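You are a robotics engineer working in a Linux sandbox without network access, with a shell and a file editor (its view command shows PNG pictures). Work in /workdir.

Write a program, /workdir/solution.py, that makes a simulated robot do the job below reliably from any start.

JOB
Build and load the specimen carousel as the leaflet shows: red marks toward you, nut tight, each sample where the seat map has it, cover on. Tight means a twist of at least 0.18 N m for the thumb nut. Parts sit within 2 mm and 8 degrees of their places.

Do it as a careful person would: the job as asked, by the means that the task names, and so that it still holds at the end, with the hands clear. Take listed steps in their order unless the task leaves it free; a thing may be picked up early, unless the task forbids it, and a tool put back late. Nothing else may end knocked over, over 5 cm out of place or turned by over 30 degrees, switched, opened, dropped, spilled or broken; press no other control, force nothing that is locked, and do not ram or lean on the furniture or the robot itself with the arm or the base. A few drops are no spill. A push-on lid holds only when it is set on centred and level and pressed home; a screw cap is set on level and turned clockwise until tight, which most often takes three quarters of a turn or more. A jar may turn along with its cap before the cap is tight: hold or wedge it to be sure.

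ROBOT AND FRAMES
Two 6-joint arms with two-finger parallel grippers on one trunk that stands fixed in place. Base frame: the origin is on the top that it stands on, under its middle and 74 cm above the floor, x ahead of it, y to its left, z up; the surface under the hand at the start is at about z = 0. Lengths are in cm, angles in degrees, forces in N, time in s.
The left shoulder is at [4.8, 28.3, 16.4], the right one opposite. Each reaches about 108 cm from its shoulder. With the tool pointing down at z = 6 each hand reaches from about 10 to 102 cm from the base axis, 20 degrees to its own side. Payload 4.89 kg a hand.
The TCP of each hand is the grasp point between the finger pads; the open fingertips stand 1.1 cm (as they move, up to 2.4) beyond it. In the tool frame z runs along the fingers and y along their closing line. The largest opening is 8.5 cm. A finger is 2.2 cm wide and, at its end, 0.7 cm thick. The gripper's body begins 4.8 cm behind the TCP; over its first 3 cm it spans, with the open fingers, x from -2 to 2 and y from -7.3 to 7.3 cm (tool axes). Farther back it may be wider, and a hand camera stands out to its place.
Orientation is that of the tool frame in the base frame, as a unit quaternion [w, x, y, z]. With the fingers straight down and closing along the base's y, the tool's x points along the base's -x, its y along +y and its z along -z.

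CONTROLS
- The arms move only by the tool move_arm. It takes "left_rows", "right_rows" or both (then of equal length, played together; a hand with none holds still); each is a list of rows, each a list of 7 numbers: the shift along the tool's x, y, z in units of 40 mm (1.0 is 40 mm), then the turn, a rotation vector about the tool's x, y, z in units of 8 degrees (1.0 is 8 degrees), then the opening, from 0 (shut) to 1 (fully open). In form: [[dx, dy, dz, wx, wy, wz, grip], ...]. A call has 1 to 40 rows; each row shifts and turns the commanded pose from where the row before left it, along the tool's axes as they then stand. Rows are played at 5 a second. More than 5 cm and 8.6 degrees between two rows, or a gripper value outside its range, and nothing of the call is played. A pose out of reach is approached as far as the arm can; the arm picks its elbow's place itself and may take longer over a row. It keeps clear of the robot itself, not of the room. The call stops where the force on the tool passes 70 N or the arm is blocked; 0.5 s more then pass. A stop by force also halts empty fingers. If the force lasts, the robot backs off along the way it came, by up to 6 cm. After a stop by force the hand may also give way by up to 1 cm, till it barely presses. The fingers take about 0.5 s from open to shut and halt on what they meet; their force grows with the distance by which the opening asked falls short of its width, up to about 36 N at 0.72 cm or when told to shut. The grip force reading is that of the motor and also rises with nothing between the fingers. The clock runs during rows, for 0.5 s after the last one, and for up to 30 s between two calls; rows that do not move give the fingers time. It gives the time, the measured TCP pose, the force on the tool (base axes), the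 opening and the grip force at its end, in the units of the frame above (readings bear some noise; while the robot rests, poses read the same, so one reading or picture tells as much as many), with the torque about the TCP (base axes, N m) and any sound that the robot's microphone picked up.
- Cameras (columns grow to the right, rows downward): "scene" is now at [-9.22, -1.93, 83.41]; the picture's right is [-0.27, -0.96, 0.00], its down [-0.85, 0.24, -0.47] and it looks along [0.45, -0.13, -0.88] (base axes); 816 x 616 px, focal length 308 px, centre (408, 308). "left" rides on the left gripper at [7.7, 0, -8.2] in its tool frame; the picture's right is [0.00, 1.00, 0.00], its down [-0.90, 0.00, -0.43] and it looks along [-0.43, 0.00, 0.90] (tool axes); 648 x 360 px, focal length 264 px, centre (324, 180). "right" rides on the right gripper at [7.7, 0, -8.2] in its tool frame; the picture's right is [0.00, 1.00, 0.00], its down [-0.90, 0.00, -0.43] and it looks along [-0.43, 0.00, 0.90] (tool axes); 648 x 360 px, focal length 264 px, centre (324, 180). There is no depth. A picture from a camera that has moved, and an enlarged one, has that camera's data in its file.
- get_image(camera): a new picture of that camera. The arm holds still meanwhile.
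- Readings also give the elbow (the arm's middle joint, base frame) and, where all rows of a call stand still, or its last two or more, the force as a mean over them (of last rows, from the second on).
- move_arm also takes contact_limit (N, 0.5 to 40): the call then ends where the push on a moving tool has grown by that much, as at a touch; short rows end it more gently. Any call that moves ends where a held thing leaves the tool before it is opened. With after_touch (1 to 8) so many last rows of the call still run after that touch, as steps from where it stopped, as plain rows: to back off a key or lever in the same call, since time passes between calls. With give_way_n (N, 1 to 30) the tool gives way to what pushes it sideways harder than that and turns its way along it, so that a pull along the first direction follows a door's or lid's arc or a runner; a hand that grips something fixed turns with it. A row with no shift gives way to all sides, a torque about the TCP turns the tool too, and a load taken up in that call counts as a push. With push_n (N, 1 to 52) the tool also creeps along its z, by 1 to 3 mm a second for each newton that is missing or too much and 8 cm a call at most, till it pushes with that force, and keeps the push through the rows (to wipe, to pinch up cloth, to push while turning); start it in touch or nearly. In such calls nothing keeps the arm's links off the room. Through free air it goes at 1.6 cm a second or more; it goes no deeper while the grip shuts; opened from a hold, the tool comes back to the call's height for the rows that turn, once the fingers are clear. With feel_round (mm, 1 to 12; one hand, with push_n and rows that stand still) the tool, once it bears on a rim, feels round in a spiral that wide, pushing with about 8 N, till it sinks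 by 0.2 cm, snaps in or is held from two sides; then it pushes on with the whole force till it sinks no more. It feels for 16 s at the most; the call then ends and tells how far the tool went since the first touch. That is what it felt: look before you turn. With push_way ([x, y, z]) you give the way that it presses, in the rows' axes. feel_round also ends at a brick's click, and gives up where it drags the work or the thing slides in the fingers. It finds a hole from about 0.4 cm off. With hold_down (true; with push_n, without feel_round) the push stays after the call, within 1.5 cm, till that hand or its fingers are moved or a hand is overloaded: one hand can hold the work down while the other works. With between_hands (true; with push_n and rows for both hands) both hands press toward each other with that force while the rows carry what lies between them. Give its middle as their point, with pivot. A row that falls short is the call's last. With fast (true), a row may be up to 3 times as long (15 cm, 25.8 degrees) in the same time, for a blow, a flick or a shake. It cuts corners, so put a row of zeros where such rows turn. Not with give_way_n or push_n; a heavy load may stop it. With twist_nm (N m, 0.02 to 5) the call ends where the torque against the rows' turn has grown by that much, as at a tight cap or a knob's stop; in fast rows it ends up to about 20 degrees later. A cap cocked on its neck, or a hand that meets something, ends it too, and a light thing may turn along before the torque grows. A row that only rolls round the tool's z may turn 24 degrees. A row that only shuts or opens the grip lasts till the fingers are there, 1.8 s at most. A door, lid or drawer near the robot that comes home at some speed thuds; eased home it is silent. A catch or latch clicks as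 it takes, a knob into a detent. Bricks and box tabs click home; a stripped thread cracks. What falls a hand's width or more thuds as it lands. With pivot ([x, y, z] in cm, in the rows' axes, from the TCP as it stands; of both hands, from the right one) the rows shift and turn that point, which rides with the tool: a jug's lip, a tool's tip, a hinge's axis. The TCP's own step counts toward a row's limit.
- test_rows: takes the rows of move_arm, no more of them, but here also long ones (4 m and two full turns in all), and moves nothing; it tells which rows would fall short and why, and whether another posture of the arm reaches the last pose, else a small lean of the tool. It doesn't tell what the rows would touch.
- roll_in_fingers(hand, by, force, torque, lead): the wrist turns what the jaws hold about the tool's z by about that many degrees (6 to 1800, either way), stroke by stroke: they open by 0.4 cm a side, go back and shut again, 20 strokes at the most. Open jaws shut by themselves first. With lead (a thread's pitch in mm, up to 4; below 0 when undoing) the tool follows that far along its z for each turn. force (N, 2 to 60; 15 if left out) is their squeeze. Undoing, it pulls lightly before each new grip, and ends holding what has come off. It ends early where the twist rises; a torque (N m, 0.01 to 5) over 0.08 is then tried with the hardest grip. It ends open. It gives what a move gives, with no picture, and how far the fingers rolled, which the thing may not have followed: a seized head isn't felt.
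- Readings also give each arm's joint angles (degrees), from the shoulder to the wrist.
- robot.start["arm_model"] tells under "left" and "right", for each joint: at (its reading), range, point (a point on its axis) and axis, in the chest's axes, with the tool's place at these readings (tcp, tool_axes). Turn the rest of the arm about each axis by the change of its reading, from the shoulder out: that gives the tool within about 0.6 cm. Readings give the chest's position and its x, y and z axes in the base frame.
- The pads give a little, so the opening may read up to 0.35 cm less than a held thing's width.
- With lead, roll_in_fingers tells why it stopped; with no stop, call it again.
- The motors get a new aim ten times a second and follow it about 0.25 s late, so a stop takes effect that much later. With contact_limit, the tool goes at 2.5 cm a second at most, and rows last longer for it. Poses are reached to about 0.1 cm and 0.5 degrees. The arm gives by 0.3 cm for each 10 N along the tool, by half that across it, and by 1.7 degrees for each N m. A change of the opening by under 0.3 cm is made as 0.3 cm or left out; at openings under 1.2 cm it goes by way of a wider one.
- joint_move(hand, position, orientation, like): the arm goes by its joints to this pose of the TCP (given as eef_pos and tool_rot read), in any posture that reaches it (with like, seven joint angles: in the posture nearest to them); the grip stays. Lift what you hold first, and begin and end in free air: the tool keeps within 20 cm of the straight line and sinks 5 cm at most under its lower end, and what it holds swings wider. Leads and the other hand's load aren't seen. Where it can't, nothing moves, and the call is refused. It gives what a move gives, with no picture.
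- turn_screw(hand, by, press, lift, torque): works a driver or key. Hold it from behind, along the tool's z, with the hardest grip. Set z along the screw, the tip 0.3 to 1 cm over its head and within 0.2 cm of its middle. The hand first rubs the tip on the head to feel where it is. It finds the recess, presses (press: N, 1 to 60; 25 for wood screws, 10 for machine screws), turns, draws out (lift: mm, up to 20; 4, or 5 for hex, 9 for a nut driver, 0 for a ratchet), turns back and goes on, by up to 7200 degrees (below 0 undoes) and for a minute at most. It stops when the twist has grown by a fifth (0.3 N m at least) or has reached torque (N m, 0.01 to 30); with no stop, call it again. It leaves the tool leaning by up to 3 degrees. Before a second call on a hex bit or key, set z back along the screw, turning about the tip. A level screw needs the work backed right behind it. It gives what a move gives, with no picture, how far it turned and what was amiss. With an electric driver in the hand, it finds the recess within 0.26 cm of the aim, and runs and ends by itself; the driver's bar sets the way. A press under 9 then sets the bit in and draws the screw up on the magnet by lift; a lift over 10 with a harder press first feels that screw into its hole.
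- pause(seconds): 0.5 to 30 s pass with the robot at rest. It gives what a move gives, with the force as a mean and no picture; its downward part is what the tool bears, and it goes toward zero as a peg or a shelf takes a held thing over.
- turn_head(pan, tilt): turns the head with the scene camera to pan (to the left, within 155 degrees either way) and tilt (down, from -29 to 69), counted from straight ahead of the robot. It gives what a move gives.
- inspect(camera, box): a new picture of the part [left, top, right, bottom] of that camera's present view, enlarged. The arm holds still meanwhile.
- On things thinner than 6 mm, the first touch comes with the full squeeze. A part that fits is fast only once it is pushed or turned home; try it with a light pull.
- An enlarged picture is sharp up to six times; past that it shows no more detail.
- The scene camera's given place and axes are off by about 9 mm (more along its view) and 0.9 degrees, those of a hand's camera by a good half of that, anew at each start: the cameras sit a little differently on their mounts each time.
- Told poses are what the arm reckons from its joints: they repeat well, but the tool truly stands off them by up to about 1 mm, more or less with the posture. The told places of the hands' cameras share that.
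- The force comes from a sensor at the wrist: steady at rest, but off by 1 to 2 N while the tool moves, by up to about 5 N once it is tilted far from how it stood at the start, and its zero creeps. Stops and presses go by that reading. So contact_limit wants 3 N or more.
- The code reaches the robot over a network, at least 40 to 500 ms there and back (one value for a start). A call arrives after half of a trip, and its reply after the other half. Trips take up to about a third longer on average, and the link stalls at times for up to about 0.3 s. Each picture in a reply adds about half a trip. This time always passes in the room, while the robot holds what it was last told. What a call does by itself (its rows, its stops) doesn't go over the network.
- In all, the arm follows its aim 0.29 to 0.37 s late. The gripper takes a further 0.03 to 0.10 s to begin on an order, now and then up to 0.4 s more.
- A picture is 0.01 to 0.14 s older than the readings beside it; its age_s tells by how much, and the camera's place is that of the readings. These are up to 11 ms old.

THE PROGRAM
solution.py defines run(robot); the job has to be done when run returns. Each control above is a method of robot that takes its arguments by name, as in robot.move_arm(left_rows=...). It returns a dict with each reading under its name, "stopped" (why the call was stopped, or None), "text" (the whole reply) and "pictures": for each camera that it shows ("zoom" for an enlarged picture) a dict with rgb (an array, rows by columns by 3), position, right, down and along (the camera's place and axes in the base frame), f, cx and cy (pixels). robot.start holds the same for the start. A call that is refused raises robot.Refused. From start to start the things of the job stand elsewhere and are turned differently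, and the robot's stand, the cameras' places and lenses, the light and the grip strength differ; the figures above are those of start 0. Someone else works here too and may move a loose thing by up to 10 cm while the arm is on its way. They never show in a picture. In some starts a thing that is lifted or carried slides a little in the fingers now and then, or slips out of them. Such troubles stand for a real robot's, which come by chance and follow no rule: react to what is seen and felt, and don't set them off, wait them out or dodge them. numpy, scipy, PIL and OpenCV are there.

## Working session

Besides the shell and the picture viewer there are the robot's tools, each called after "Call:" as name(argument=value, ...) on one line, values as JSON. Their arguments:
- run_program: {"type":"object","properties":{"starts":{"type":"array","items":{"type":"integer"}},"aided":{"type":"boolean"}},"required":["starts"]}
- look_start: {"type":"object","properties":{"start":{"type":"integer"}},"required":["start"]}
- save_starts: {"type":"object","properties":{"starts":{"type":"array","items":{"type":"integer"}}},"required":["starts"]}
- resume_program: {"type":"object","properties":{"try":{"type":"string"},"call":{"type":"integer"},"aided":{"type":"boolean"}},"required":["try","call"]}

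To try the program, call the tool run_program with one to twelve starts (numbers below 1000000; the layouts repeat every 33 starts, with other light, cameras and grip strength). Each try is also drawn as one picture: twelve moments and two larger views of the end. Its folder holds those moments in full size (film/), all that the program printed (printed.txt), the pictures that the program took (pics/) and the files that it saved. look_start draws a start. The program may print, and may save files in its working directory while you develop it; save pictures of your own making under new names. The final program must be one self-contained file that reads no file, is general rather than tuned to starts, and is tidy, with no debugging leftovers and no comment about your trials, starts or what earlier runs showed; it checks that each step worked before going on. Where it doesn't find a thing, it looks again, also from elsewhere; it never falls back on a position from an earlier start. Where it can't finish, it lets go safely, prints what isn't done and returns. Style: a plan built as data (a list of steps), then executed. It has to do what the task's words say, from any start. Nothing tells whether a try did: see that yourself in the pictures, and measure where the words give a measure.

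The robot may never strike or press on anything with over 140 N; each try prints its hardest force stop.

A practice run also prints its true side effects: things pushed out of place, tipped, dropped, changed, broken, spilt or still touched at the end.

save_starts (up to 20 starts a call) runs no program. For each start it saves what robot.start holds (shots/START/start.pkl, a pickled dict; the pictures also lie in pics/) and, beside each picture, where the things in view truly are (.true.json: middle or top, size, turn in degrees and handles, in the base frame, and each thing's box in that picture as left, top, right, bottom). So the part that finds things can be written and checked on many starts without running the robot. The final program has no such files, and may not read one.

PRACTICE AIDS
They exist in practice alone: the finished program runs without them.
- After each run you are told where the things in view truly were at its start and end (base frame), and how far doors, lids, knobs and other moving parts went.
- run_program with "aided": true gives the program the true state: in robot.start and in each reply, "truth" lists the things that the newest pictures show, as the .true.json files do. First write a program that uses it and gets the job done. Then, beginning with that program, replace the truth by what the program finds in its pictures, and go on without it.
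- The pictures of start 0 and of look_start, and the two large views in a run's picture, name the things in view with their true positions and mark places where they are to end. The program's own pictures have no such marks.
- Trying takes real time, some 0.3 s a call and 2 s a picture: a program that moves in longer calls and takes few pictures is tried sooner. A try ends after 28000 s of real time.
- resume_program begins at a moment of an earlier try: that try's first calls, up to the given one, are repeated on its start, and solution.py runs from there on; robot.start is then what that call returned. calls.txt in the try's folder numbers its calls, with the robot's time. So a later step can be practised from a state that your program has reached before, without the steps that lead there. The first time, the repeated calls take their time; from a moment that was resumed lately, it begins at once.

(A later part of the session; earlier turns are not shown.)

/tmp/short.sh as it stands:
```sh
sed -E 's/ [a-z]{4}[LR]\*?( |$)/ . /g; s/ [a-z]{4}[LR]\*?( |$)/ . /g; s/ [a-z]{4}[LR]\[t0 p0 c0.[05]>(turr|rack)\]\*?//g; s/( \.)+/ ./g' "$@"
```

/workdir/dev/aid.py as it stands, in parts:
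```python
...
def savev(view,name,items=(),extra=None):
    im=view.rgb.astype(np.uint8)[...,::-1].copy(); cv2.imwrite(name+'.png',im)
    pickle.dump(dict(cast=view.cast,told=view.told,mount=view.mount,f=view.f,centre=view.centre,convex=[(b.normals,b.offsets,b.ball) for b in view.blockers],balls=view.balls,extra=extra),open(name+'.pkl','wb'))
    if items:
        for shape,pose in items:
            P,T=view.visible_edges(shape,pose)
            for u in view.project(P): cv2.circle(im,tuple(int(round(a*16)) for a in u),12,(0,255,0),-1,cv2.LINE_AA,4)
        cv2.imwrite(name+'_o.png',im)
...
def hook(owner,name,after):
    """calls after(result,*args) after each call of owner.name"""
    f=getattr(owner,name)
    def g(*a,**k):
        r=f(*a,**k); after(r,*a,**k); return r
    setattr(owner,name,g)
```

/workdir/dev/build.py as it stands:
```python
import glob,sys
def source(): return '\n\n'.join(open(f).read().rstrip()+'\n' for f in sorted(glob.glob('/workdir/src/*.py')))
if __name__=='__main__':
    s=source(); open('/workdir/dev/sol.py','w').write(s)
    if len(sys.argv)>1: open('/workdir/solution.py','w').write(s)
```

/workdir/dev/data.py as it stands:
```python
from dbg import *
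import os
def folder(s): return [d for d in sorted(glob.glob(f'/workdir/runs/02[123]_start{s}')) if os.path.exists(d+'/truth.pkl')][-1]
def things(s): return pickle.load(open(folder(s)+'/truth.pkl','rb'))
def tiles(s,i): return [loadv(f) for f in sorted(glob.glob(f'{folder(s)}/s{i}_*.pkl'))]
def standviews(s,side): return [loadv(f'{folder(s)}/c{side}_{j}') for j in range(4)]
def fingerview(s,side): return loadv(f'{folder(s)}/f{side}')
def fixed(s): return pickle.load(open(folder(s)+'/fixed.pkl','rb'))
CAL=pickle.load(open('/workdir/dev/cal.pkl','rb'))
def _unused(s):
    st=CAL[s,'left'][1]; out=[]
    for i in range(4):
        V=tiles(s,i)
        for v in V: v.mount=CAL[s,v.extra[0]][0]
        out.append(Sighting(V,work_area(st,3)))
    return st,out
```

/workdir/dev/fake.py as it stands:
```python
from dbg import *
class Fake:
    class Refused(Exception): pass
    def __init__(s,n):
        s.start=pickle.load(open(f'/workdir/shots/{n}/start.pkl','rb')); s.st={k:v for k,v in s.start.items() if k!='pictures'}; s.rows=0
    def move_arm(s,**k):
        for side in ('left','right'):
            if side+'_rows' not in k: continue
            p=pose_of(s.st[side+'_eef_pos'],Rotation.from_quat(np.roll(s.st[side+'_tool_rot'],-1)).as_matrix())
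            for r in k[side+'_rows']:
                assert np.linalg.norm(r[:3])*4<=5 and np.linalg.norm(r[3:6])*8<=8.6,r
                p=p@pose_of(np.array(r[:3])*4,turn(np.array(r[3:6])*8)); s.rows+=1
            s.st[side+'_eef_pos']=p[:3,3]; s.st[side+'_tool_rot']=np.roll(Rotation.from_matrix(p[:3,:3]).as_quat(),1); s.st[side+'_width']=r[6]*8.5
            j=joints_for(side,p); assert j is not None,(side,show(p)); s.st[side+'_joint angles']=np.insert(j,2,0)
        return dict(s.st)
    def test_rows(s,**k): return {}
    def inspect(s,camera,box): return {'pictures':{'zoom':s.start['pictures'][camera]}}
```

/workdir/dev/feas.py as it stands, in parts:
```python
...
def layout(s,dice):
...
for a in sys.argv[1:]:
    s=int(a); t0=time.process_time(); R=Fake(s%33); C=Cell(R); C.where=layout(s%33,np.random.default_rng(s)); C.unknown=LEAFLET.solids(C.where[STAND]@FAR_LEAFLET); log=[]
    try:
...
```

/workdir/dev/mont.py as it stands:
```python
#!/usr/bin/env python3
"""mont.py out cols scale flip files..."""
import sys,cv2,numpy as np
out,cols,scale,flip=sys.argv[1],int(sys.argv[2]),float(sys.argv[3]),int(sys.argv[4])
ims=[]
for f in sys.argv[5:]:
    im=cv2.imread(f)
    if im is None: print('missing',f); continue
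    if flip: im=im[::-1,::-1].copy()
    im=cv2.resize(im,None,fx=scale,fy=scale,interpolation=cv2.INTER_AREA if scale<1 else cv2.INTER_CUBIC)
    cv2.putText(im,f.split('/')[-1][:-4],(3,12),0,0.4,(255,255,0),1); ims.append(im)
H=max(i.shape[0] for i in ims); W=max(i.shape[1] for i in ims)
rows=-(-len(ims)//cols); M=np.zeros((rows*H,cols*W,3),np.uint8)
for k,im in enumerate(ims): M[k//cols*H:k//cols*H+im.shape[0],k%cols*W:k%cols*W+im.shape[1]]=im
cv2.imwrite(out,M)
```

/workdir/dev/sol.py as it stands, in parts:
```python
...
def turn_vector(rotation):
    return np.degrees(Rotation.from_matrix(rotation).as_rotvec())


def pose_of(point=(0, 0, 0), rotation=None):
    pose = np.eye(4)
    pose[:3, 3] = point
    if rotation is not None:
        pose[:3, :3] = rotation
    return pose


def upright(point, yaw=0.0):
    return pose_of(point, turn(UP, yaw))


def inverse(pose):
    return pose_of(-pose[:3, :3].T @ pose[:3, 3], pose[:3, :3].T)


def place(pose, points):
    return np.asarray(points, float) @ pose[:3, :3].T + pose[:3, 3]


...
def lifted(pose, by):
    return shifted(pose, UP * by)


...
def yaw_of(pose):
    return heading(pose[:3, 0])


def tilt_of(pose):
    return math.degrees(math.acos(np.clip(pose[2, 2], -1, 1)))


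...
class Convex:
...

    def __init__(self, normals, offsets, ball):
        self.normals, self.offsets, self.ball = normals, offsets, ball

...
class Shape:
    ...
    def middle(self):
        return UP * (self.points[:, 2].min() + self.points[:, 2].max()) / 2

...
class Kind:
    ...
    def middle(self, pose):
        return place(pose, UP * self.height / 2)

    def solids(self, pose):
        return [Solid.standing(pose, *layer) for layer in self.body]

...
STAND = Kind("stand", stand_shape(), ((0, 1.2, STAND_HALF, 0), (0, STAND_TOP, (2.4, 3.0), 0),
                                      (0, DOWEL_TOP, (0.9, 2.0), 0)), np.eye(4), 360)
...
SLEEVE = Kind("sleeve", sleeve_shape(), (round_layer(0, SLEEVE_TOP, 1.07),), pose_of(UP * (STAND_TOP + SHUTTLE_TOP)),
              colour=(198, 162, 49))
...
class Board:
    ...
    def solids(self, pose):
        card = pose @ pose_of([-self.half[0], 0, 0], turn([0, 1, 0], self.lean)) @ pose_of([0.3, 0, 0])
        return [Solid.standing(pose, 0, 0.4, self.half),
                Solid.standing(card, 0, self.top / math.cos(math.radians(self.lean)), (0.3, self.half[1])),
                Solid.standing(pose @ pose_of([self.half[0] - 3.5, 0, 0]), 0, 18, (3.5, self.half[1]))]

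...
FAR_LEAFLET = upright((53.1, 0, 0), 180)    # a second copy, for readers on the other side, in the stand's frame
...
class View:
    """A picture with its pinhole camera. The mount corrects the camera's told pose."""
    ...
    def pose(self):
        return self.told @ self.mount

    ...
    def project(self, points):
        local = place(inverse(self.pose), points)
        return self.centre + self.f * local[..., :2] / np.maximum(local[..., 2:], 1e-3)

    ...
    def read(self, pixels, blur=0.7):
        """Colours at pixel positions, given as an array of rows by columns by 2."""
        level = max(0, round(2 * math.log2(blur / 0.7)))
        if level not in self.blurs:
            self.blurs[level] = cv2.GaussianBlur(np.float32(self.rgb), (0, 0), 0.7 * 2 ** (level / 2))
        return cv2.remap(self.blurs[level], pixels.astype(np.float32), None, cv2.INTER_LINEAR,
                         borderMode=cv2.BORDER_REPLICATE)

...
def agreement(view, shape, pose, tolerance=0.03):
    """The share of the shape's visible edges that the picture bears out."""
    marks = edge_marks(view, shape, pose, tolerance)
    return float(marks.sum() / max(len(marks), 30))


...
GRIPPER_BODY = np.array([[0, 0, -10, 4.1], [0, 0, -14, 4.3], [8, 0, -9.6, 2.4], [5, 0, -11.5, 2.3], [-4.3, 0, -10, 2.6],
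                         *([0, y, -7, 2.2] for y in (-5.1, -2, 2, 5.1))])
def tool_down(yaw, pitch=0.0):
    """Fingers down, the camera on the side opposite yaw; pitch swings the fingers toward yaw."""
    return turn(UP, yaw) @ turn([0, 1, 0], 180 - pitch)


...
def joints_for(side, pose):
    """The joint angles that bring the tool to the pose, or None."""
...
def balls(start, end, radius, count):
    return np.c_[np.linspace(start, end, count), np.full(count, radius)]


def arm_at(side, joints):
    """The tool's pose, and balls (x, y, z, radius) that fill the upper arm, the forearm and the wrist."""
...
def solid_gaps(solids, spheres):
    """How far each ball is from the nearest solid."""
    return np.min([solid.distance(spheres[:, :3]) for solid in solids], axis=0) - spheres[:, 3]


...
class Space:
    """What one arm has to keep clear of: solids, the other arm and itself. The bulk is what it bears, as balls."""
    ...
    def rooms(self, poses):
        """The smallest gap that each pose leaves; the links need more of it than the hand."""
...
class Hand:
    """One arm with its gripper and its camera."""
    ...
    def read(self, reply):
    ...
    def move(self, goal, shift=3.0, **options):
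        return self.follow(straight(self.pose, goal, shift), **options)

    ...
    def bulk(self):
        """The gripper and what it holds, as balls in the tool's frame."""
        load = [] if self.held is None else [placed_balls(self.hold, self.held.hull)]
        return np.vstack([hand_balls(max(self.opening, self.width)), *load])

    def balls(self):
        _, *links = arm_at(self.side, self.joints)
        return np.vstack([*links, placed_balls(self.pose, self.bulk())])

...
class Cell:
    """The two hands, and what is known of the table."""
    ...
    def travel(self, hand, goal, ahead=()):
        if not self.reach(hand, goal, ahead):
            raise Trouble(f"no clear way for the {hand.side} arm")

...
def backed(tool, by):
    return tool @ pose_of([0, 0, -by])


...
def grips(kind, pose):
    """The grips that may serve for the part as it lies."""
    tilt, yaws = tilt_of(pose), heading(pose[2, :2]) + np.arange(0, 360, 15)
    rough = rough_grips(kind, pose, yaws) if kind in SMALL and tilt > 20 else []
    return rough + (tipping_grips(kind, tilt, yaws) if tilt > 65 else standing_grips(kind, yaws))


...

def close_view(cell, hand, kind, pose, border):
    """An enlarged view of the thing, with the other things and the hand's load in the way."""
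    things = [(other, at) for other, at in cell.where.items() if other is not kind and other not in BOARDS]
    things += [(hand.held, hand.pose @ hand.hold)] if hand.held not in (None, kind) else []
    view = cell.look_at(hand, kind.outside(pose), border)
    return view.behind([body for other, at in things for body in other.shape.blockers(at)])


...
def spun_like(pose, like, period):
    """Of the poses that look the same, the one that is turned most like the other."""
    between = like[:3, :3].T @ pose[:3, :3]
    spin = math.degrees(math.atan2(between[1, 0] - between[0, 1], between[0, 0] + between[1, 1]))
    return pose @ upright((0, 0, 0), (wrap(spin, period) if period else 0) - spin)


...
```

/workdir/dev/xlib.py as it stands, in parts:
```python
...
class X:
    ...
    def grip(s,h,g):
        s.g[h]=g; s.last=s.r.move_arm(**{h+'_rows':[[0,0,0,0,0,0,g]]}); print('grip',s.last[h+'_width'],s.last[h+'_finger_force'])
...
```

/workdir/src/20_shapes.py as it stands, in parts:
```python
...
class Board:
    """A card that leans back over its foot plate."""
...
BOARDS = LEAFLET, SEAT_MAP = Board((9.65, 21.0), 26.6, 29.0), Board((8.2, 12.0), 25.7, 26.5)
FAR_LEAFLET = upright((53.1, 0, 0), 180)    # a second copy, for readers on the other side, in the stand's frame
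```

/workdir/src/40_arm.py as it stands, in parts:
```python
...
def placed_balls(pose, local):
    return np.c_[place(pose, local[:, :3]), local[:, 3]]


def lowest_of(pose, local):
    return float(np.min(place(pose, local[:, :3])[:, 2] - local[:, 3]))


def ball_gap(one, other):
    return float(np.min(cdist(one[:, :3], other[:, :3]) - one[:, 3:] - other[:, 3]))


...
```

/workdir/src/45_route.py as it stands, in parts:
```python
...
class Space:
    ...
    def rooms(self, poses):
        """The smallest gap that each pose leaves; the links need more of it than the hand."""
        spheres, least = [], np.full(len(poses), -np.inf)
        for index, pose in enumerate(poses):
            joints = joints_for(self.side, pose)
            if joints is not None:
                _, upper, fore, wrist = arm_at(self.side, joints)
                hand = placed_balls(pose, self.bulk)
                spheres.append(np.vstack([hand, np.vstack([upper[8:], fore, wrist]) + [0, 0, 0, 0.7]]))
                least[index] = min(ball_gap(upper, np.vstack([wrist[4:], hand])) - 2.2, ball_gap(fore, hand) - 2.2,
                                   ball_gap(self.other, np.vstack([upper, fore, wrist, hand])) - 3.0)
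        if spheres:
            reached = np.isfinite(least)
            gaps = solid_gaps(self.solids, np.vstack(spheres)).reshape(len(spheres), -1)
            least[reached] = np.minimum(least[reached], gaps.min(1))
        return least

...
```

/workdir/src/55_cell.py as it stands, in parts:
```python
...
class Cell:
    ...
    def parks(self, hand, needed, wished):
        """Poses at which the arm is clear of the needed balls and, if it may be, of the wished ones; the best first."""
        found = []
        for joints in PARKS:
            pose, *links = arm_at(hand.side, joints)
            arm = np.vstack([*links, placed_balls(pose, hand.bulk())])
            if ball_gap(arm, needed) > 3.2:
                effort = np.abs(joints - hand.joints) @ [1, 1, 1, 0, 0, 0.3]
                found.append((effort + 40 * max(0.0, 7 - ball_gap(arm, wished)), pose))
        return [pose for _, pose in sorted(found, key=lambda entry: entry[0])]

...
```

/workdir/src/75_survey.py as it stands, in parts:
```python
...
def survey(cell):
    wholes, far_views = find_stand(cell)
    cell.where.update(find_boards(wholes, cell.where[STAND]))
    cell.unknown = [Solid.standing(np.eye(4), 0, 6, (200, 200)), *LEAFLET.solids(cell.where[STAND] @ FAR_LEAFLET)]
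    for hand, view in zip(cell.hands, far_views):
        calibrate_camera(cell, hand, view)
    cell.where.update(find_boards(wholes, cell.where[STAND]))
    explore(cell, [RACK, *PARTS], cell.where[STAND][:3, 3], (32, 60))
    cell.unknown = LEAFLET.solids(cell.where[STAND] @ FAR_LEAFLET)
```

View /tmp/m0.png

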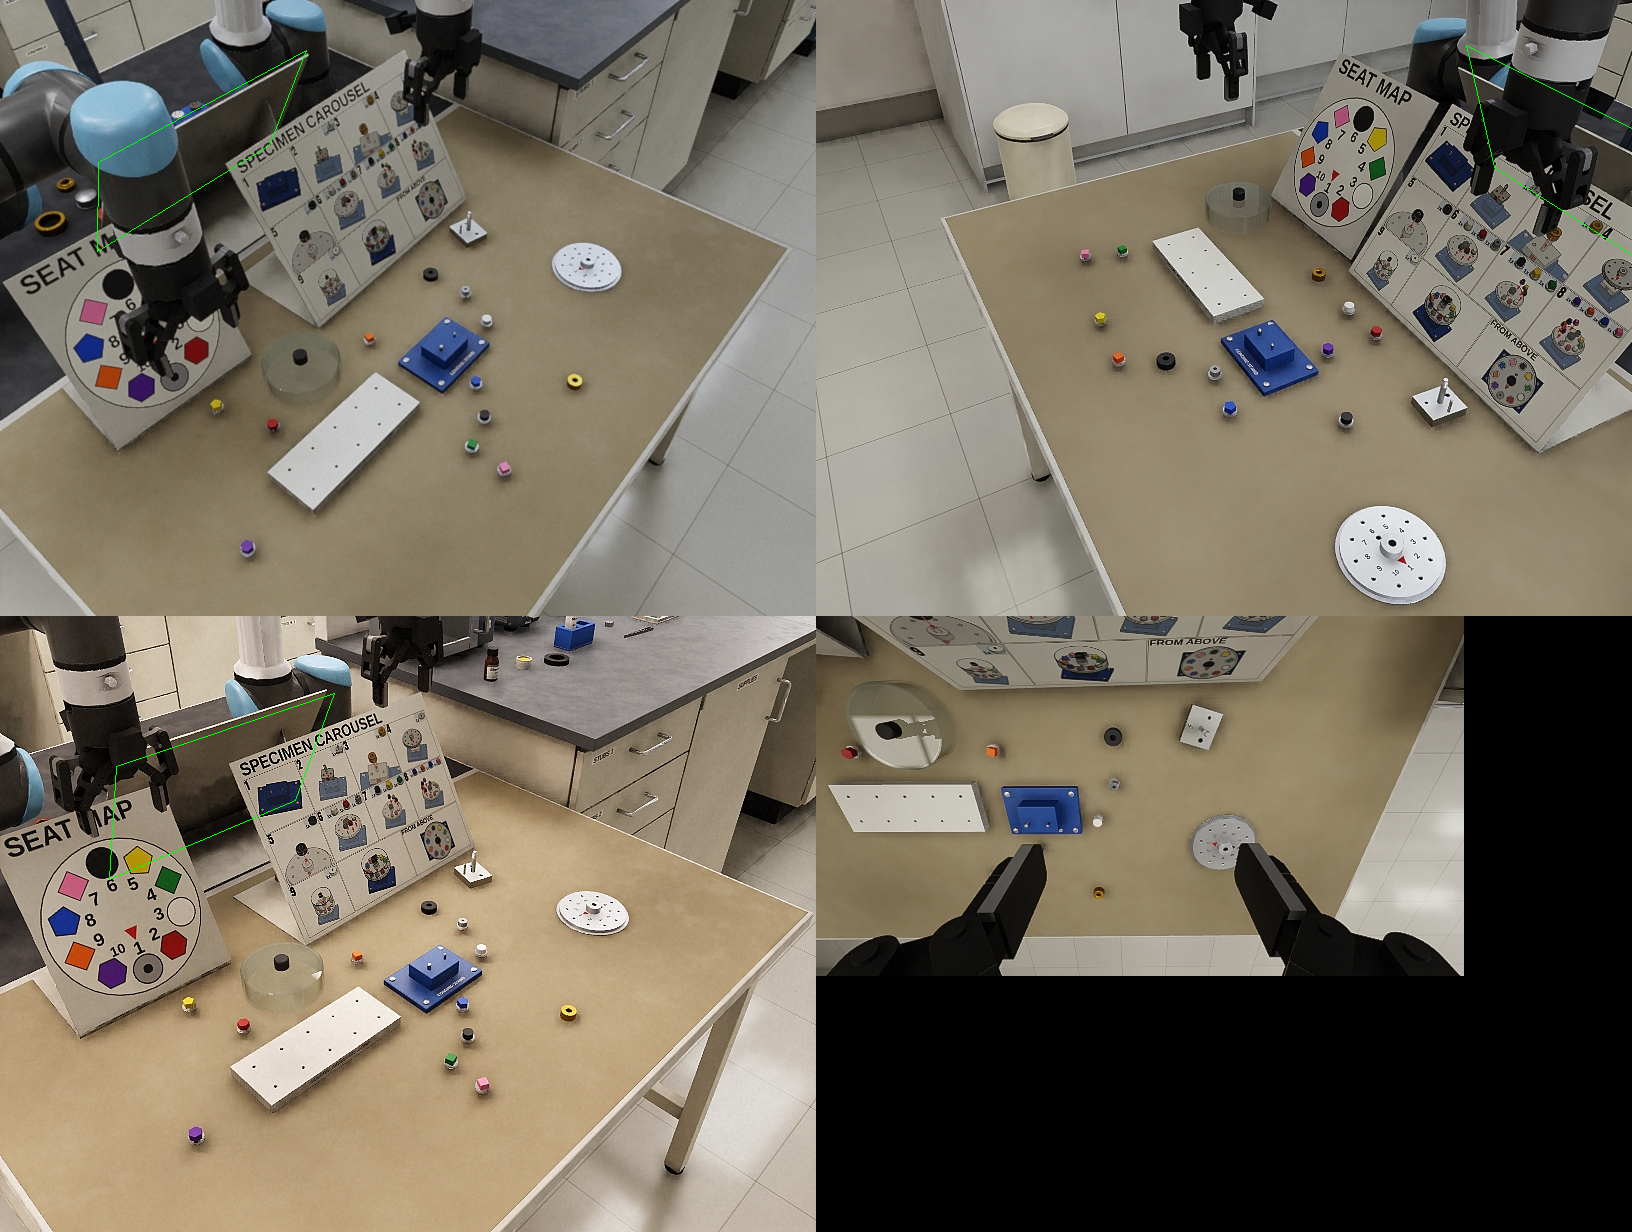

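```bash
cd /workdir; python3 dev/build.py; cat > solution.py <<'E'
import sys; sys.path.insert(0,'/workdir/dev')
from aid import *
def run(robot):
    C=Cell(robot); h=C.hands[1]; st=upright([74.5,4.5,0],180); far=LEAFLET.solids(st@FAR_LEAFLET)
    C.where={STAND:st,LEAFLET:upright([45.1,16.5,0],182),SEAT_MAP:upright([42.3,-26.6,0],176)}; C.unknown=far
    for g in C.hands: g.opening=2; g.move(lifted(g.pose,8))
    def T(x): return backed(pose_of([x,12.6,3.0],tool_down(0,33)),2.4)
    C.travel(h,T(86))
    v=View(robot.start['pictures']['scene']); u=v.project(np.array([26.5,25.4,26.5])); box=[int(u[0]-68),int(max(0,u[1]-51)),int(u[0]+68),int(max(0,u[1]-51))+102]
    for x in (86,90,92,93.4,94.5,95.5,96.5,97.5,98.5,99.5):
        ok=h.move(T(x),0.4); _,u,f,w=arm_at('left',h.joints)
        print(x,ok,h.stopped,h.pose[:3,3]-T(x)[:3,3],h.joints,'gap %.2f'%solid_gaps(far,np.vstack([u,f])).min(),h.force)
        im=robot.inspect(camera='scene',box=box)['pictures']['zoom']['rgb']; cv2.imwrite(f'g{x:05.1f}.png',im[...,::-1])
        if h.stopped: break
    h.move(T(86),1)
E
```

```text
(no output)
```

Call:
run_program(starts=[3])

```text
start 3: the program ran to its end; ended at 33 s after 21 calls; force stops 0; side effects: none; picture: runs/025_start3/film.png
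truly, at the start (base frame, cm): stage shuttle middle [60.4, 29.8, 2.8], turned 164.0 degrees; height sleeve middle [93.4, 12.6, 0.6], turned -56.0 degrees; stub turret middle [81.7, 36.2, 1.0], turned -12.0 degrees; beam current cup middle [69.4, 16.8, 1.0], turned 132.0 degrees; garnet sample middle [63.9, -22.4, 1.0], turned -125.0 degrees; alumina sample middle [76.0, 13.8, 1.0], turned 31.0 degrees; malachite sample middle [88.2, -6.7, 1.0], turned -120.0 degrees; sulphur sample middle [55.0, -25.4, 1.0], turned -138.0 degrees; graphite sample middle [86.7, -1.6, 1.0], turned 46.0 degrees; rhodonite sample middle [93.9, -6.9, 1.0], turned -71.0 degrees; azurite sample middle [82.1, 2.5, 1.0], turned -145.0 degrees; carnelian sample middle [63.7, -1.2, 1.0], turned 120.0 degrees; fluorite sample middle [75.1, -37.3, 1.0], turned 86.0 degrees; dust cover middle [60.0, -12.5, 2.7], turned 90.0 degrees; thumb nut middle [61.8, 16.9, 0.6], turned -25.0 degrees; leaflet middle [45.1, 16.5, 13.3], turned 92.0 degrees
truly, at the end (base frame, cm): stage shuttle middle [60.4, 29.8, 2.8], turned 164.0 degrees; height sleeve middle [93.4, 12.6, 0.6], turned -56.0 degrees; stub turret middle [81.7, 36.2, 1.0], turned -12.0 degrees; beam current cup middle [69.4, 16.8, 1.0], turned 132.0 degrees; garnet sample middle [63.9, -22.4, 1.0], turned -125.0 degrees; alumina sample middle [76.0, 13.8, 1.0], turned 31.0 degrees; malachite sample middle [88.2, -6.7, 1.0], turned -120.0 degrees; sulphur sample middle [55.0, -25.4, 1.0], turned -138.0 degrees; graphite sample middle [86.7, -1.6, 1.0], turned 46.0 degrees; rhodonite sample middle [93.9, -6.9, 1.0], turned -71.0 degrees; azurite sample middle [82.1, 2.5, 1.0], turned -145.0 degrees; carnelian sample middle [63.7, -1.2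, 1.0], turned 120.0 degrees; fluorite sample middle [75.1, -37.3, 1.0], turned 86.0 degrees; dust cover middle [60.0, -12.5, 2.7], turned 90.0 degrees; thumb nut middle [61.8, 16.9, 0.6], turned -25.0 degrees; stub storage block middle [73.5, -17.0, 0.8], turned 90.0 degrees
86 True None [-0.033  0.03  -0.033] [ 13.4  48.2  81.  161.4  97.2  11.3] gap 3.39 [ 0.7  0.3 -0.3]
90 True None [-0.013  0.02  -0.033] [ 12.7  52.4  72.5 157.   96.8  10.7] gap 1.55 [ 0.8  0.  -0.9]
92 True None [0.007 0.03  0.027] [ 12.4  54.6  68.3 155.8  96.8  10.3] gap 0.62 [ 1.1  0.5 -0.3]
93.4 True None [ 0.007 -0.03  -0.063] [ 12.2  56.3  64.3 152.9  96.6  10.2] gap -0.09 [ 1.7  0.3 -0.5]
94.5 True None [0.027 0.01  0.167] [ 11.9  57.5  61.9 152.   96.2  10.1] gap -0.61 [ 0.8  0.5 -1.2]
95.5 True None [0.047 0.05  0.257] [ 11.8  58.8  59.1 150.4  96.4   9.9] gap -1.11 [ 0.9  0.4 -0.5]
96.5 True None [-0.023  0.     0.147] [ 11.7  60.1  56.6 149.3  96.4   9.8] gap -1.60 [ 0.9 -0.4 -0.8]
97.5 False stopped in row 3 (left hand): the arm was blocked (upper arm on something outside); the commanded pose is now the measured one [-1.403 -0.08   1.767] [ 11.8  58.4  57.7 149.3  96.5   9.8] gap -0.97 [ 0.8  0.3 -1. ]
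```

```bash
cd /workdir; python3 dev/mont.py /tmp/m0.png 4 0.5 0 runs/025_start3/g*.png; tail -5 runs/025_start3/calls.txt | cut -c1-300
```

```text
17 26.2 s move_arm
18 26.6 s inspect
19 29.0 s move_arm
20 29.4 s inspect
21 33.0 s move_arm
```

View /tmp/m0.png

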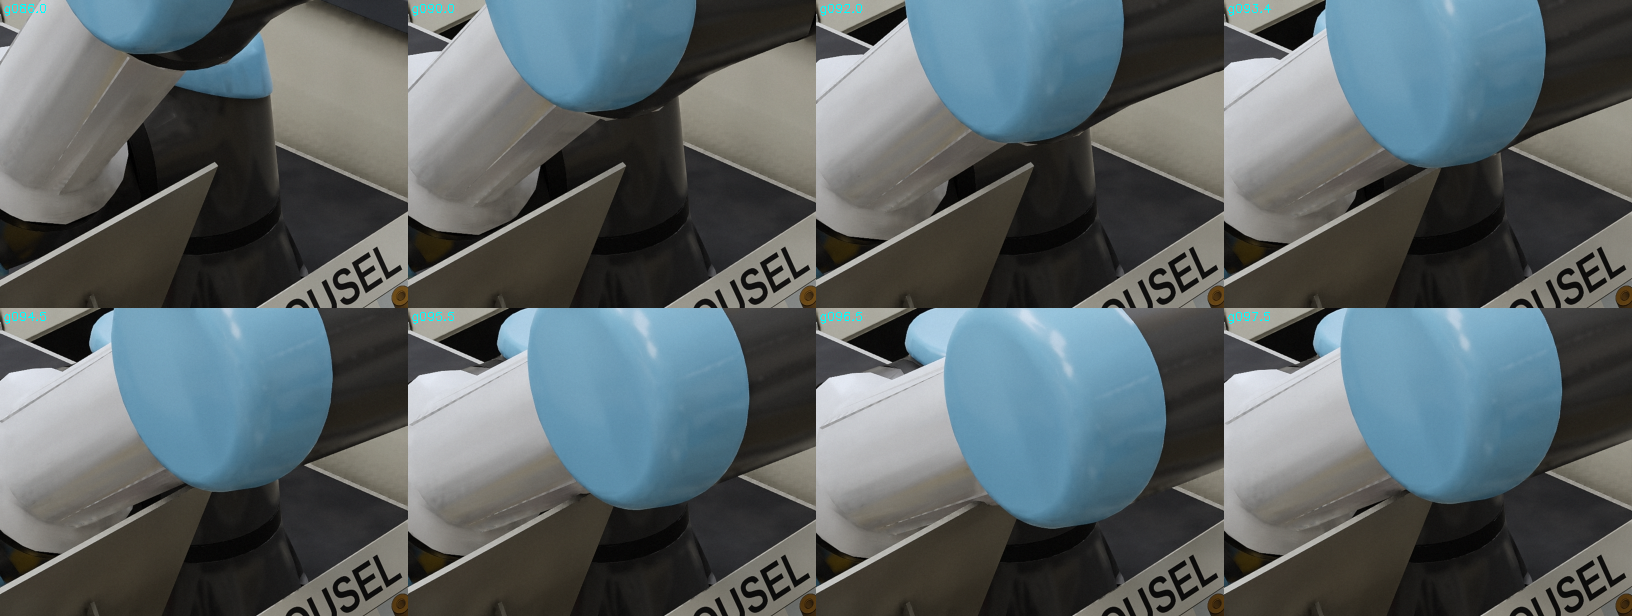

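```bash
cd /workdir
python3 - <<'E'
def sub(f,a,b,n=1):
    s=open(f).read(); assert s.count(a)==n,(f,a,s.count(a)); open(f,'w').write(s.replace(a,b))
sub('src/45_route.py','''                spheres.append(np.vstack([hand, np.vstack([upper[8:], fore, wrist]) + [0, 0, 0, 0.7]]))
                least[index] = min(ball_gap(upper, np.vstack([wrist[4:], hand])) - 2.2, ball_gap(fore, hand) - 2.2,
                                   ball_gap(self.other, np.vstack([upper, fore, wrist, hand])) - 3.0)
''','''                spheres.append(np.vstack([hand, grown(upper[8:], UPPER_ARM_MARGINS), grown(np.vstack([fore, wrist]), 0.7)]))
                hand = grown(hand, np.where(hand[:, 3] > 0, 0, -1.7))
                least[index] = min(ball_gap(upper, np.vstack([wrist[4:], hand])) - 2.2, ball_gap(fore, hand) - 2.2,
                                   ball_gap(self.other, np.vstack([upper, fore, wrist, hand])) - 2.5)
''')
sub('src/45_route.py','''39, 47)
''','''39, 47)
UPPER_ARM_MARGINS = [0.7] * 3 + [-0.6] * 5 + [0.7] * 5    # its tube is slimmer than its ends
''')
sub('src/40_arm.py','''def lowest_of(''','''def grown(spheres, by):
    return np.c_[spheres[:, :3], spheres[:, 3] + by]


def lowest_of(''')
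sub('src/55_cell.py','arm = np.vstack([*links, placed_balls(pose, hand.bulk())])','arm = np.vstack([*links, placed_balls(pose, hand.bulk())])[4:]')
sub('src/55_cell.py','ball_gap(arm, needed) > 3.2','ball_gap(arm, needed) > 2.5')
sub('src/20_shapes.py','''FAR_LEAFLET = upright((53.1, 0, 0), 180)    # a second copy, for readers on the other side, in the stand's frame''','''

def beyond_boards(stand):
    """The card of the next workplace, which stands back to back with the leaflet."""
    return Board(LEAFLET.half, 25.8, LEAFLET.lean).solids(stand @ upright((53.1, 0, 0), 180))''')
sub('src/75_survey.py','LEAFLET.solids(cell.where[STAND] @ FAR_LEAFLET)','beyond_boards(cell.where[STAND])',2)
sub('dev/feas.py','LEAFLET.solids(C.where[STAND]@FAR_LEAFLET)','beyond_boards(C.where[STAND])')
E
export OMP_NUM_THREADS=1 OPENBLAS_NUM_THREADS=1; cd dev; python3 build.py; (python3 feas.py 3 14 24 11 > /tmp/f0.txt 2>&1 &) ; sleep 2; timeout 560 python3 feas.py 23 56 16 19 > /tmp/f1.txt 2>&1; sleep 5; sh /tmp/short.sh /tmp/f0.txt /tmp/f1.txt
```

```text
3 cpu 14 rows 85 azurL[t0 p12 c1.2>rack] . TROUBLE no way to grip the sleeve sleeve [93.4 12.6  0.6]
14 cpu 34 rows 749 . sleeL[t0 p12 c0.9>shut] turrL[t0 p12 c0.9>shut]* . malaL[t0 p12 c1.4>turr] . 
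24 cpu 39 rows 825 beamR[t0 p0 c0.8>rack] . sleeL[t0 p12 c0.9>shut]* . fluoR[t104 p71 c0.0>tab] fluoR[t41 p0 c0.5>turr] . 
11 cpu 36 rows 767 . fluoR[t180 p147 c0.0>tab]* fluoR[t107 p74 c0.0>tab] fluoR[t41 p0 c0.5>turr] . 
23 cpu 47 rows 720 carnL[t41 p90 c5.6>tab] . turrL[t0 p12 c0.9>shut] . sulpR[t41 p-33 c2.5>rack] . carnL[t41 p12 c1.2>turr]* . 
56 cpu 41 rows 674 . turrL[t0 p12 c0.9>shut]* . sulpR[t41 p0 c0.5>turr] . carnR[t41 p0 c0.8>turr] . 
16 cpu 48 rows 767 alumR[t103 p70 c0.0>tab] . garnL[t0 p-12 c1.2>turr] alumR[t41 p0 c0.8>turr]* . 
19 cpu 40 rows 782 . 
```

```bash
cd /workdir; export OMP_NUM_THREADS=1 OPENBLAS_NUM_THREADS=1; cat > /tmp/d2.py <<'E'
import sys; sys.argv=['x']; sys.path.insert(0,'/workdir/dev')
from feas import *
R=Fake(3); C=Cell(R); C.where=layout(3,np.random.default_rng(3)); far=beyond_boards(C.where[STAND]); C.unknown=far
k=SLEEVE; pose=C.where[k]
for g in grips(k,pose):
    t=pose@g.tool; j=joints_for('left',t)
    if j is None: continue
    _,u,f,w=arm_at('left',j); r=Space('left',GRIPPER_BODY,C.solids([k]),C.hands[0].balls()[:4]).rooms([t,backed(t,5)])
    if r.min()>-.3: print(g.pitch,round(yaw_of(t)),r,solid_gaps(far,u)[10:17])
E
python3 /tmp/d2.py
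```

```text
-33 4 [-0.141  2.52 ] [ 6.01   3.69   1.428 -0.741  0.144  3.755  7.928]
-41 4 [-0.143  2.639] [ 6.093  3.756  1.479 -0.743 -0.042  3.524  7.681]
-33 19 [-0.258  2.21 ] [ 6.265  3.855  1.498 -0.858 -0.751  2.727  6.861]
33 169 [-0.264  2.434] [ 5.591  3.319  1.075 -0.864  0.714  4.528  8.78 ]
33 -176 [-0.141  2.52 ] [ 6.01   3.69   1.428 -0.741  0.144  3.755  7.928]
41 -176 [-0.143  2.639] [ 6.093  3.756  1.479 -0.743 -0.042  3.524  7.681]
33 -161 [-0.258  2.21 ] [ 6.265  3.855  1.498 -0.858 -0.751  2.727  6.861]
```

```bash
cd /workdir; sed -i 's/return Board(LEAFLET.half, 25.8, LEAFLET.lean)/return Board((9.65, 20.3), 26.2, 29.0)/' src/20_shapes.py; export OMP_NUM_THREADS=1 OPENBLAS_NUM_THREADS=1; python3 /tmp/d2.py | head -5; cd dev; python3 feas.py 3 | sh /tmp/short.sh
cat > /workdir/dev/wrap.py <<'E'
"""runs the built program with logging hooks"""
import sys; sys.path.insert(0,'/workdir/dev')
from aid import *
import sol,traceback
def go(robot,setup=None):
    S=dict(n=0,t=0,calls=0,cell=None)
    def log(*a): print(f"  [{S['t']:.0f}]",*a,flush=True)
    def sv(view,tag,**extra): S['n']+=1; nm=f"v{S['n']:03d}_{tag.replace(' ','')[:12]}"; savev(view,nm,extra=extra); return nm
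    def rd(r,h,reply):
        S['t']=reply.get('time_s',S['t'])
        if h.stopped and 'touch' not in h.stopped[:400]: log('STOP',h.side,h.stopped[:170],'w',h.width)
        for k,v in reply.items():
            if 'sound' in k and v: log('SOUND',v)
    hook(sol.Hand,'read',rd)
    def cv(r,cell,hand,kind,pose,border): S['view']=r; S['cell']=cell
    hook(sol,'close_view',cv)
    def rel(kind,a,b):
        o=inverse(b)@spun_like(a,b,kind.period); return f"d {(a[:3,3]-b[:3,3]).round(2)} r {turn_vector(o[:3,:3]).round(1)}"
    def ms(r,cell,hand,kind,guess,lean=0):
        nm=sv(S['view'],'m'+kind.name,kind=kind.name,guess=guess,pose=r)
        log('measure',nm,'NONE' if r is None else rel(kind,r,guess)+f" ag {agreement(S['view'],kind.shape,r):.2f}")
    hook(sol,'measure',ms)
    f_hold=sol.measure_hold
    def mh(cell,hand):
        g=hand.pose@hand.hold; k=hand.held
        try: f_hold(cell,hand)
        finally:
            p=hand.pose@hand.hold; nm=sv(S['view'],'h'+k.name,kind=k.name,guess=g,pose=p,tool=hand.pose); o=inverse(hand.pose)
            log('hold',nm,'tool-frame',rel(k,o@p,o@g),f"ag {agreement(S['view'],k.shape,p):.2f} w {hand.width}")
    sol.measure_hold=mh
    f_ex=sol.examine
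    def ex(cell,hand,kind):
        g=cell.where[kind]; S['f']=None; f_ex(cell,hand,kind); p=cell.where.get(kind); nm=sv(S['view'],'e'+kind.name,kind=kind.name,guess=g,pose=p); f=S['f']
        log('examine',nm,'GONE' if p is None else rel(kind,p,g)+f" ag {agreement(S['view'],kind.shape,p):.2f} tilt {tilt_of(p):.0f}",'' if f is None else ' '.join(f'{k.name[:4]}:{m:.1f}' for k,m in sorted(f.misfits.items(),key=lambda e:e[1])[:2]))
    sol.examine=ex
    def fd(r,f,cell,view,kinds,point,reach):
        S['f']=f
        if reach>1: sv(view,'z',point=point,middle=f.middle,clarity=f.clarity,misfits={k.name:m for k,m in f.misfits.items()},poses={k.name:m for k,m in f.poses.items()})
    hook(sol.Finding,'__init__',fd)
    hook(sol.Plan,'__init__',lambda r,p,view,cells: sv(view,'w'))
    f_pick=sol.pick
    def pk(cell,m):
        S['cell']=cell; p=cell.where[m.kind]
        log('MOVE',m.kind.name,m.hand.side,m.kind.middle(p).round(1),f"tilt {tilt_of(p):.0f} pitch {m.grip.pitch:.0f} cost {m.grip.cost:.1f} ->",m.place.onto.name if m.place.onto else m.place.pose[:3,3].round(0)); return f_pick(cell,m)
    sol.pick=pk
    hook(sol,'lower',lambda r,hand,tool,force: log(f'lower {r:.2f} xy',(hand.pose[:2,3]-tool[:2,3]).round(2),'F',hand.force))
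    f_press=sol.Hand.press
    def pr(h,force,**o): a=h.pose; f_press(h,force,**o); log('PRESS',force,o,(h.pose[:3,3]-a[:3,3]).round(2),h.force)
    sol.Hand.press=pr
    f_exp=sol.explore
    def exl(cell,wanted,around,spread):
        S['cell']=cell; log('explore',[k.name for k in wanted][:3],np.round(around,1)); f_exp(cell,wanted,around,spread)
        log('found',[(k.name,k.middle(cell.where[k]).round(1).tolist(),round(tilt_of(cell.where[k]))) for k in wanted if len(wanted)<4 or tilt_of(cell.where[k])>5])
    sol.explore=exl
    t0=time.process_time()
    try: (setup or sol.run)(robot)
    except Exception: print('CRASH',traceback.format_exc())
    print('END cpu %.0f t %.0f'%(time.process_time()-t0,S['t']))
E
cd /workdir; cat > solution.py <<'E'
import sys; sys.path.insert(0,'/workdir/dev')
from wrap import go
def run(robot): go(robot)
E
python3 dev/build.py
```

```text
-33 4 [-0.205  2.408] [ 6.115  3.752  1.432 -0.805 -0.272  3.297  7.475]
-41 4 [-0.188  2.54 ] [ 6.194  3.809  1.479 -0.788 -0.455  3.067  7.229]
33 -176 [-0.205  2.408] [ 6.115  3.752  1.432 -0.805 -0.272  3.297  7.475]
41 -176 [-0.188  2.54 ] [ 6.194  3.809  1.479 -0.788 -0.455  3.067  7.229]
3 cpu 14 rows 85 azurL[t0 p12 c1.2>rack] . TROUBLE no way to grip the sleeve sleeve [93.4 12.6  0.6]
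```

Call:
run_program(starts=[5,9])

```text
start 5: the program ran to its end; ended at 368 s after 230 calls; force stops 0; side effects: none; picture: runs/026_start5/film.png
truly, at the start (base frame, cm): stage shuttle middle [17.5, -18.5, 2.8], turned -95.0 degrees; height sleeve middle [15.6, -8.2, 0.6], turned 101.0 degrees; stub turret middle [23.6, -34.9, 1.0], turned -113.0 degrees; beam current cup middle [40.5, 29.8, 1.0], turned 67.0 degrees; garnet sample middle [14.8, 21.6, 1.0], turned -28.0 degrees; alumina sample middle [8.3, 12.6, 1.0], turned -20.0 degrees; malachite sample middle [35.2, 17.8, 1.0], turned 31.0 degrees; sulphur sample middle [13.0, -2.1, 1.0], turned 163.0 degrees; graphite sample middle [39.1, -23.3, 1.0], turned 145.0 degrees; rhodonite sample middle [40.4, 24.3, 1.0], turned 50.0 degrees; azurite sample middle [32.0, -18.3, 1.0], turned 150.0 degrees; carnelian sample middle [43.3, 19.1, 1.0], turned -15.0 degrees; fluorite sample middle [38.9, -4.1, 1.0], turned 138.0 degrees; dust cover middle [39.5, 7.9, 2.7], turned -88.0 degrees; thumb nut middle [37.6, -18.2, 0.6], turned -23.0 degrees; leaflet middle [57.4, -19.5, 13.3], turned -90.0 degrees
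truly, at the end (base frame, cm): stage shuttle middle [25.5, -9.5, 6.3], turned -90.0 degrees; height sleeve middle [25.5, -9.6, 5.5], turned 59.0 degrees; stub turret middle [23.6, -34.9, 1.0], turned -113.0 degrees; beam current cup middle [40.5, 29.8, 1.0], turned 67.0 degrees; garnet sample middle [14.8, 21.6, 1.0], turned -28.0 degrees; alumina sample middle [8.3, 12.6, 1.0], turned -20.0 degrees; malachite sample middle [35.2, 17.8, 1.0], turned 31.0 degrees; sulphur sample middle [13.0, -2.1, 1.0], turned 163.0 degrees; graphite sample middle [39.1, -23.3, 1.0], turned 145.0 degrees; rhodonite sample middle [40.4, 24.3, 1.0], turned 50.0 degrees; azurite sample middle [32.0, -18.3, 1.0], turned 150.0 degrees; carnelian sample middle [43.3, 19.1, 1.0], turned -15.0 degrees; fluorite sample middle [38.9, -4.1, 1.0], turned 138.0 degrees; dust cover middle [39.5, 7.9, 2.7], turned -88.0 degrees; thumb nut middle [37.6, -18.2, 0.6], turned -23.0 degrees; stub storage block middle [26.5, 12.0, 0.8], turned -90.0 degrees
.04 0.03 0.08] r [ 0. -0.  0.] ag 0.93
  [284] STOP left stopped in row 17 (left hand): the force on the tool changed by as much as was asked; the commanded pose now lies on the row's line, as far along as the tool got w 2.2
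  [284] lower 0.01 xy [0.04 0.01] F [-0.8  0.7  1.4]
  [286] measure v048_msleeve d [-0.14 -0.03  0.22] r [-1.5  1.4 -0. ] ag 0.94
the sleeve doesn't sit right; trying again
  [289] MOVE sleeve right [25.4 -9.6  5.8] tilt 2 pitch 0 cost 0.0 -> shuttle
  [311] examine v049_esleeve d [ 0.16  0.06 -0.29] r [ 1.5 -1.4 -0. ] ag 0.60 tilt 0 slee:1.1 sulp:2.8
  [322] hold v050_hsleeve tool-frame d [ 0.14 -0.01 -0.19] r [ 0.4 -0.3 -0. ] ag 0.93 w 2.2
  [322] measure v051_mshuttle d [0.09 0.06 0.18] r [ 0.  -0.   0.1] ag 0.79
  [329] STOP right stopped in row 17 (right hand): the force on the tool changed by as much as was asked; the commanded pose now lies on the row's line, as far along as the tool got w 2.2
  [329] lower -0.02 xy [-0.02  0.03] F [0.4 0.2 1.7]
  [332] measure v052_msleeve d [0.15 0.03 0.23] r [ 1.6 -1.3 -0. ] ag 0.91
the sleeve doesn't sit right; trying again
  [334] MOVE sleeve right [25.7 -9.5  5.9] tilt 2 pitch 0 cost 0.0 -> shuttle
  [336] examine v053_esleeve d [-0.31 -0.03 -0.41] r [-1.6  1.3 -0. ] ag 0.63 tilt 0 slee:1.1 carn:2.6
  [336] MOVE sleeve right [25.4 -9.5  5.5] tilt 0 pitch 0 cost 0.0 -> shuttle
  [344] examine v054_esleeve d [0.04 0.01 0.  ] r [-0. -0. -0.] ag 0.80 tilt 0 slee:0.6 sulp:2.1
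  [355] hold v055_hsleeve tool-frame d [ 0.1  -0.03 -0.13] r [-0.1 -0.1 -0. ] ag 0.95 w 2.2
  [355] measure v056_mshuttle d [-0.09  0.01  0.17] r [-0.  -0.   0.2] ag 0.93
  [361] STOP right stopped in row 17 (right hand): the force on the tool changed by as much as was asked; the commanded pose now lies on the row's line, as far along as the tool got w 2.2
  [361] lower -0.01 xy [-0.01 -0.02] F [0.  0.3 1.1]
  [364] measure v057_msleeve d [-0.14 -0.04  0.25] r [-1.7  1.   0. ] ag 0.96
the sleeve doesn't sit right; trying again
Stopped: the sleeve can't be brought to its place. Not done: put the sleeve on the post; put the turret on the post; screw the thumb nut tight; put the beam current cup in seat 1; put the garnet in seat 2; put the alumina in seat 3; put the malachite in seat 4; put the sulphur in seat 5; put the graphite in seat 6; put the rhodonite in seat 7; put the azurite in seat 8; put the carnelian in seat 9; put the fluorite in seat 10; check the seats; put the cover on; take the hands clear
END cpu 99 t 368

start 9: the program ran to its end; ended at 539 s after 300 calls; force stops 0; side effects: none; picture: runs/026_start9/film.png
truly, at the start (base frame, cm): stage shuttle middle [29.3, -17.8, 2.8], turned 43.0 degrees; height sleeve middle [41.5, -23.8, 0.6], turned 162.0 degrees; stub turret middle [27.3, -37.8, 1.0], turned 98.0 degrees; beam current cup middle [23.0, 4.7, 1.0], turned -78.0 degrees; garnet sample middle [27.6, 40.0, 1.0], turned -110.0 degrees; alumina sample middle [38.8, -9.4, 1.0], turned 45.0 degrees; malachite sample middle [6.9, 3.4, 1.0], turned 149.0 degrees; sulphur sample middle [35.2, 31.3, 1.0], turned -121.0 degrees; graphite sample middle [12.3, -3.9, 1.0], turned -89.0 degrees; rhodonite sample middle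 [31.4, -10.5, 1.0], turned -56.0 degrees; azurite sample middle [34.7, -3.7, 1.0], turned 45.0 degrees; carnelian sample middle [11.7, 21.6, 1.0], turned 165.0 degrees; fluorite sample middle [33.4, 23.3, 1.0], turned 129.0 degrees; dust cover middle [39.5, 12.3, 2.7], turned -85.0 degrees; thumb nut middle [24.7, -27.7, 0.6], turned -95.0 degrees; seat map middle [57.0, 25.6, 12.8], turned -89.0 degrees
truly, at the end (base frame, cm): stage shuttle middle [25.5, -4.5, 6.3], turned -90.0 degrees; height sleeve middle [25.5, -4.6, 5.5], turned 113.0 degrees; stub turret middle [27.3, -37.8, 1.0], turned 98.0 degrees; beam current cup middle [10.7, -14.2, 0.9], turned -50.0 degrees; garnet sample middle [27.6, 40.0, 1.0], turned -110.0 degrees; malachite sample middle [6.9, 3.4, 1.0], turned 149.0 degrees; sulphur sample middle [35.2, 31.3, 1.0], turned -121.0 degrees; graphite sample middle [12.3, -3.9, 1.0], turned -89.0 degrees; carnelian sample middle [11.7, 21.6, 1.0], turned 165.0 degrees; fluorite sample middle [33.4, 23.3, 1.0], turned 129.0 degrees; dust cover middle [39.5, 12.3, 2.7], turned -85.0 degrees; thumb nut middle [24.7, -27.7, 0.6], turned -95.0 degrees; stub storage block middle [26.5, 17.0, 0.8], turned -90.0 degrees; leaflet middle [57.4, -14.5, 13.3], turned -90.0 degrees
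mshuttle d [-0.03  0.04  0.03] r [-0.  -0.   0.1] ag 0.81
  [431] lower 0.03 xy [-0.01  0.  ] F [2.7 1.9 8.7]
  [436] measure v056_msleeve d [0.14 0.   0.25] r [ 1.4 -1.3  0. ] ag 0.91
the sleeve doesn't sit right; trying again
  [439] MOVE sleeve left [25.6 -4.5  5.9] tilt 2 pitch 0 cost 0.0 -> shuttle
  [445] examine v057_esleeve d [-0.22 -0.05 -0.28] r [-1.4  1.3  0. ] ag 0.82 tilt 0 slee:0.2 sulp:2.3
  [459] hold v058_hsleeve tool-frame d [-0.01 -0.02 -0.01] r [ 0.3  0.1 -0. ] ag 0.92 w 2.2
  [459] measure v059_mshuttle d [-0.06 -0.03  0.05] r [ 0.  -0.   0.1] ag 0.94
  [467] lower -0.06 xy [ 0.01 -0.04] F [-1.1  2.   8.6]
  [472] measure v060_msleeve d [-0.19  0.02  0.23] r [-1.1  1.6 -0. ] ag 0.92
the sleeve doesn't sit right; trying again
  [475] MOVE sleeve left [25.3 -4.5  5.9] tilt 2 pitch 0 cost 0.0 -> shuttle
  [477] examine v061_esleeve d [ 0.19 -0.04 -0.28] r [ 1.1 -1.6 -0. ] ag 0.84 tilt 0 slee:0.4 sulp:2.1
  [490] hold v062_hsleeve tool-frame d [ 0.02 -0.03 -0.02] r [ 0.2  0.2 -0. ] ag 0.98 w 2.08
  [490] measure v063_mshuttle d [-0.07 -0.05  0.02] r [ 0.  -0.   0.2] ag 0.94
  [498] lower 0.01 xy [-0.02 -0.01] F [-1.3  2.   8.3]
  [503] measure v064_msleeve d [-0.22 -0.01  0.28] r [-1.4  1.3  0. ] ag 0.96
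the sleeve doesn't sit right; trying again
  [506] MOVE sleeve left [25.2 -4.6  5.9] tilt 2 pitch 0 cost 0.0 -> shuttle
  [509] examine v065_esleeve d [ 0.22  0.03 -0.3 ] r [ 1.4 -1.3  0. ] ag 0.82 tilt 0 slee:0.2 sulp:2.5
  [522] hold v066_hsleeve tool-frame d [ 0.01 -0.06  0.  ] r [ 0.2  0.3 -0. ] ag 0.93 w 2.2
  [522] measure v067_mshuttle d [-0.11 -0.05  0.03] r [ 0.  -0.   0.1] ag 0.94
  [530] STOP left stopped in row 17 (left hand): the force on the tool changed by as much as was asked; the commanded pose now lies on the row's line, as far along as the tool got w 2.2
  [530] lower -0.02 xy [ 0.01 -0.04] F [0.3 0.3 0.9]
  [534] measure v068_msleeve d [-0.19 -0.02  0.27] r [-1.1  1.6  0. ] ag 0.91
the sleeve doesn't sit right; trying again
Stopped: the sleeve can't be brought to its place. Not done: put the sleeve on the post; put the turret on the post; screw the thumb nut tight; put the beam current cup in seat 1; put the garnet in seat 2; put the alumina in seat 3; put the malachite in seat 4; put the sulphur in seat 5; put the graphite in seat 6; put the rhodonite in seat 7; put the azurite in seat 8; put the carnelian in seat 9; put the fluorite in seat 10; check the seats; put the cover on; take the hands clear
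END cpu 111 t 539
```

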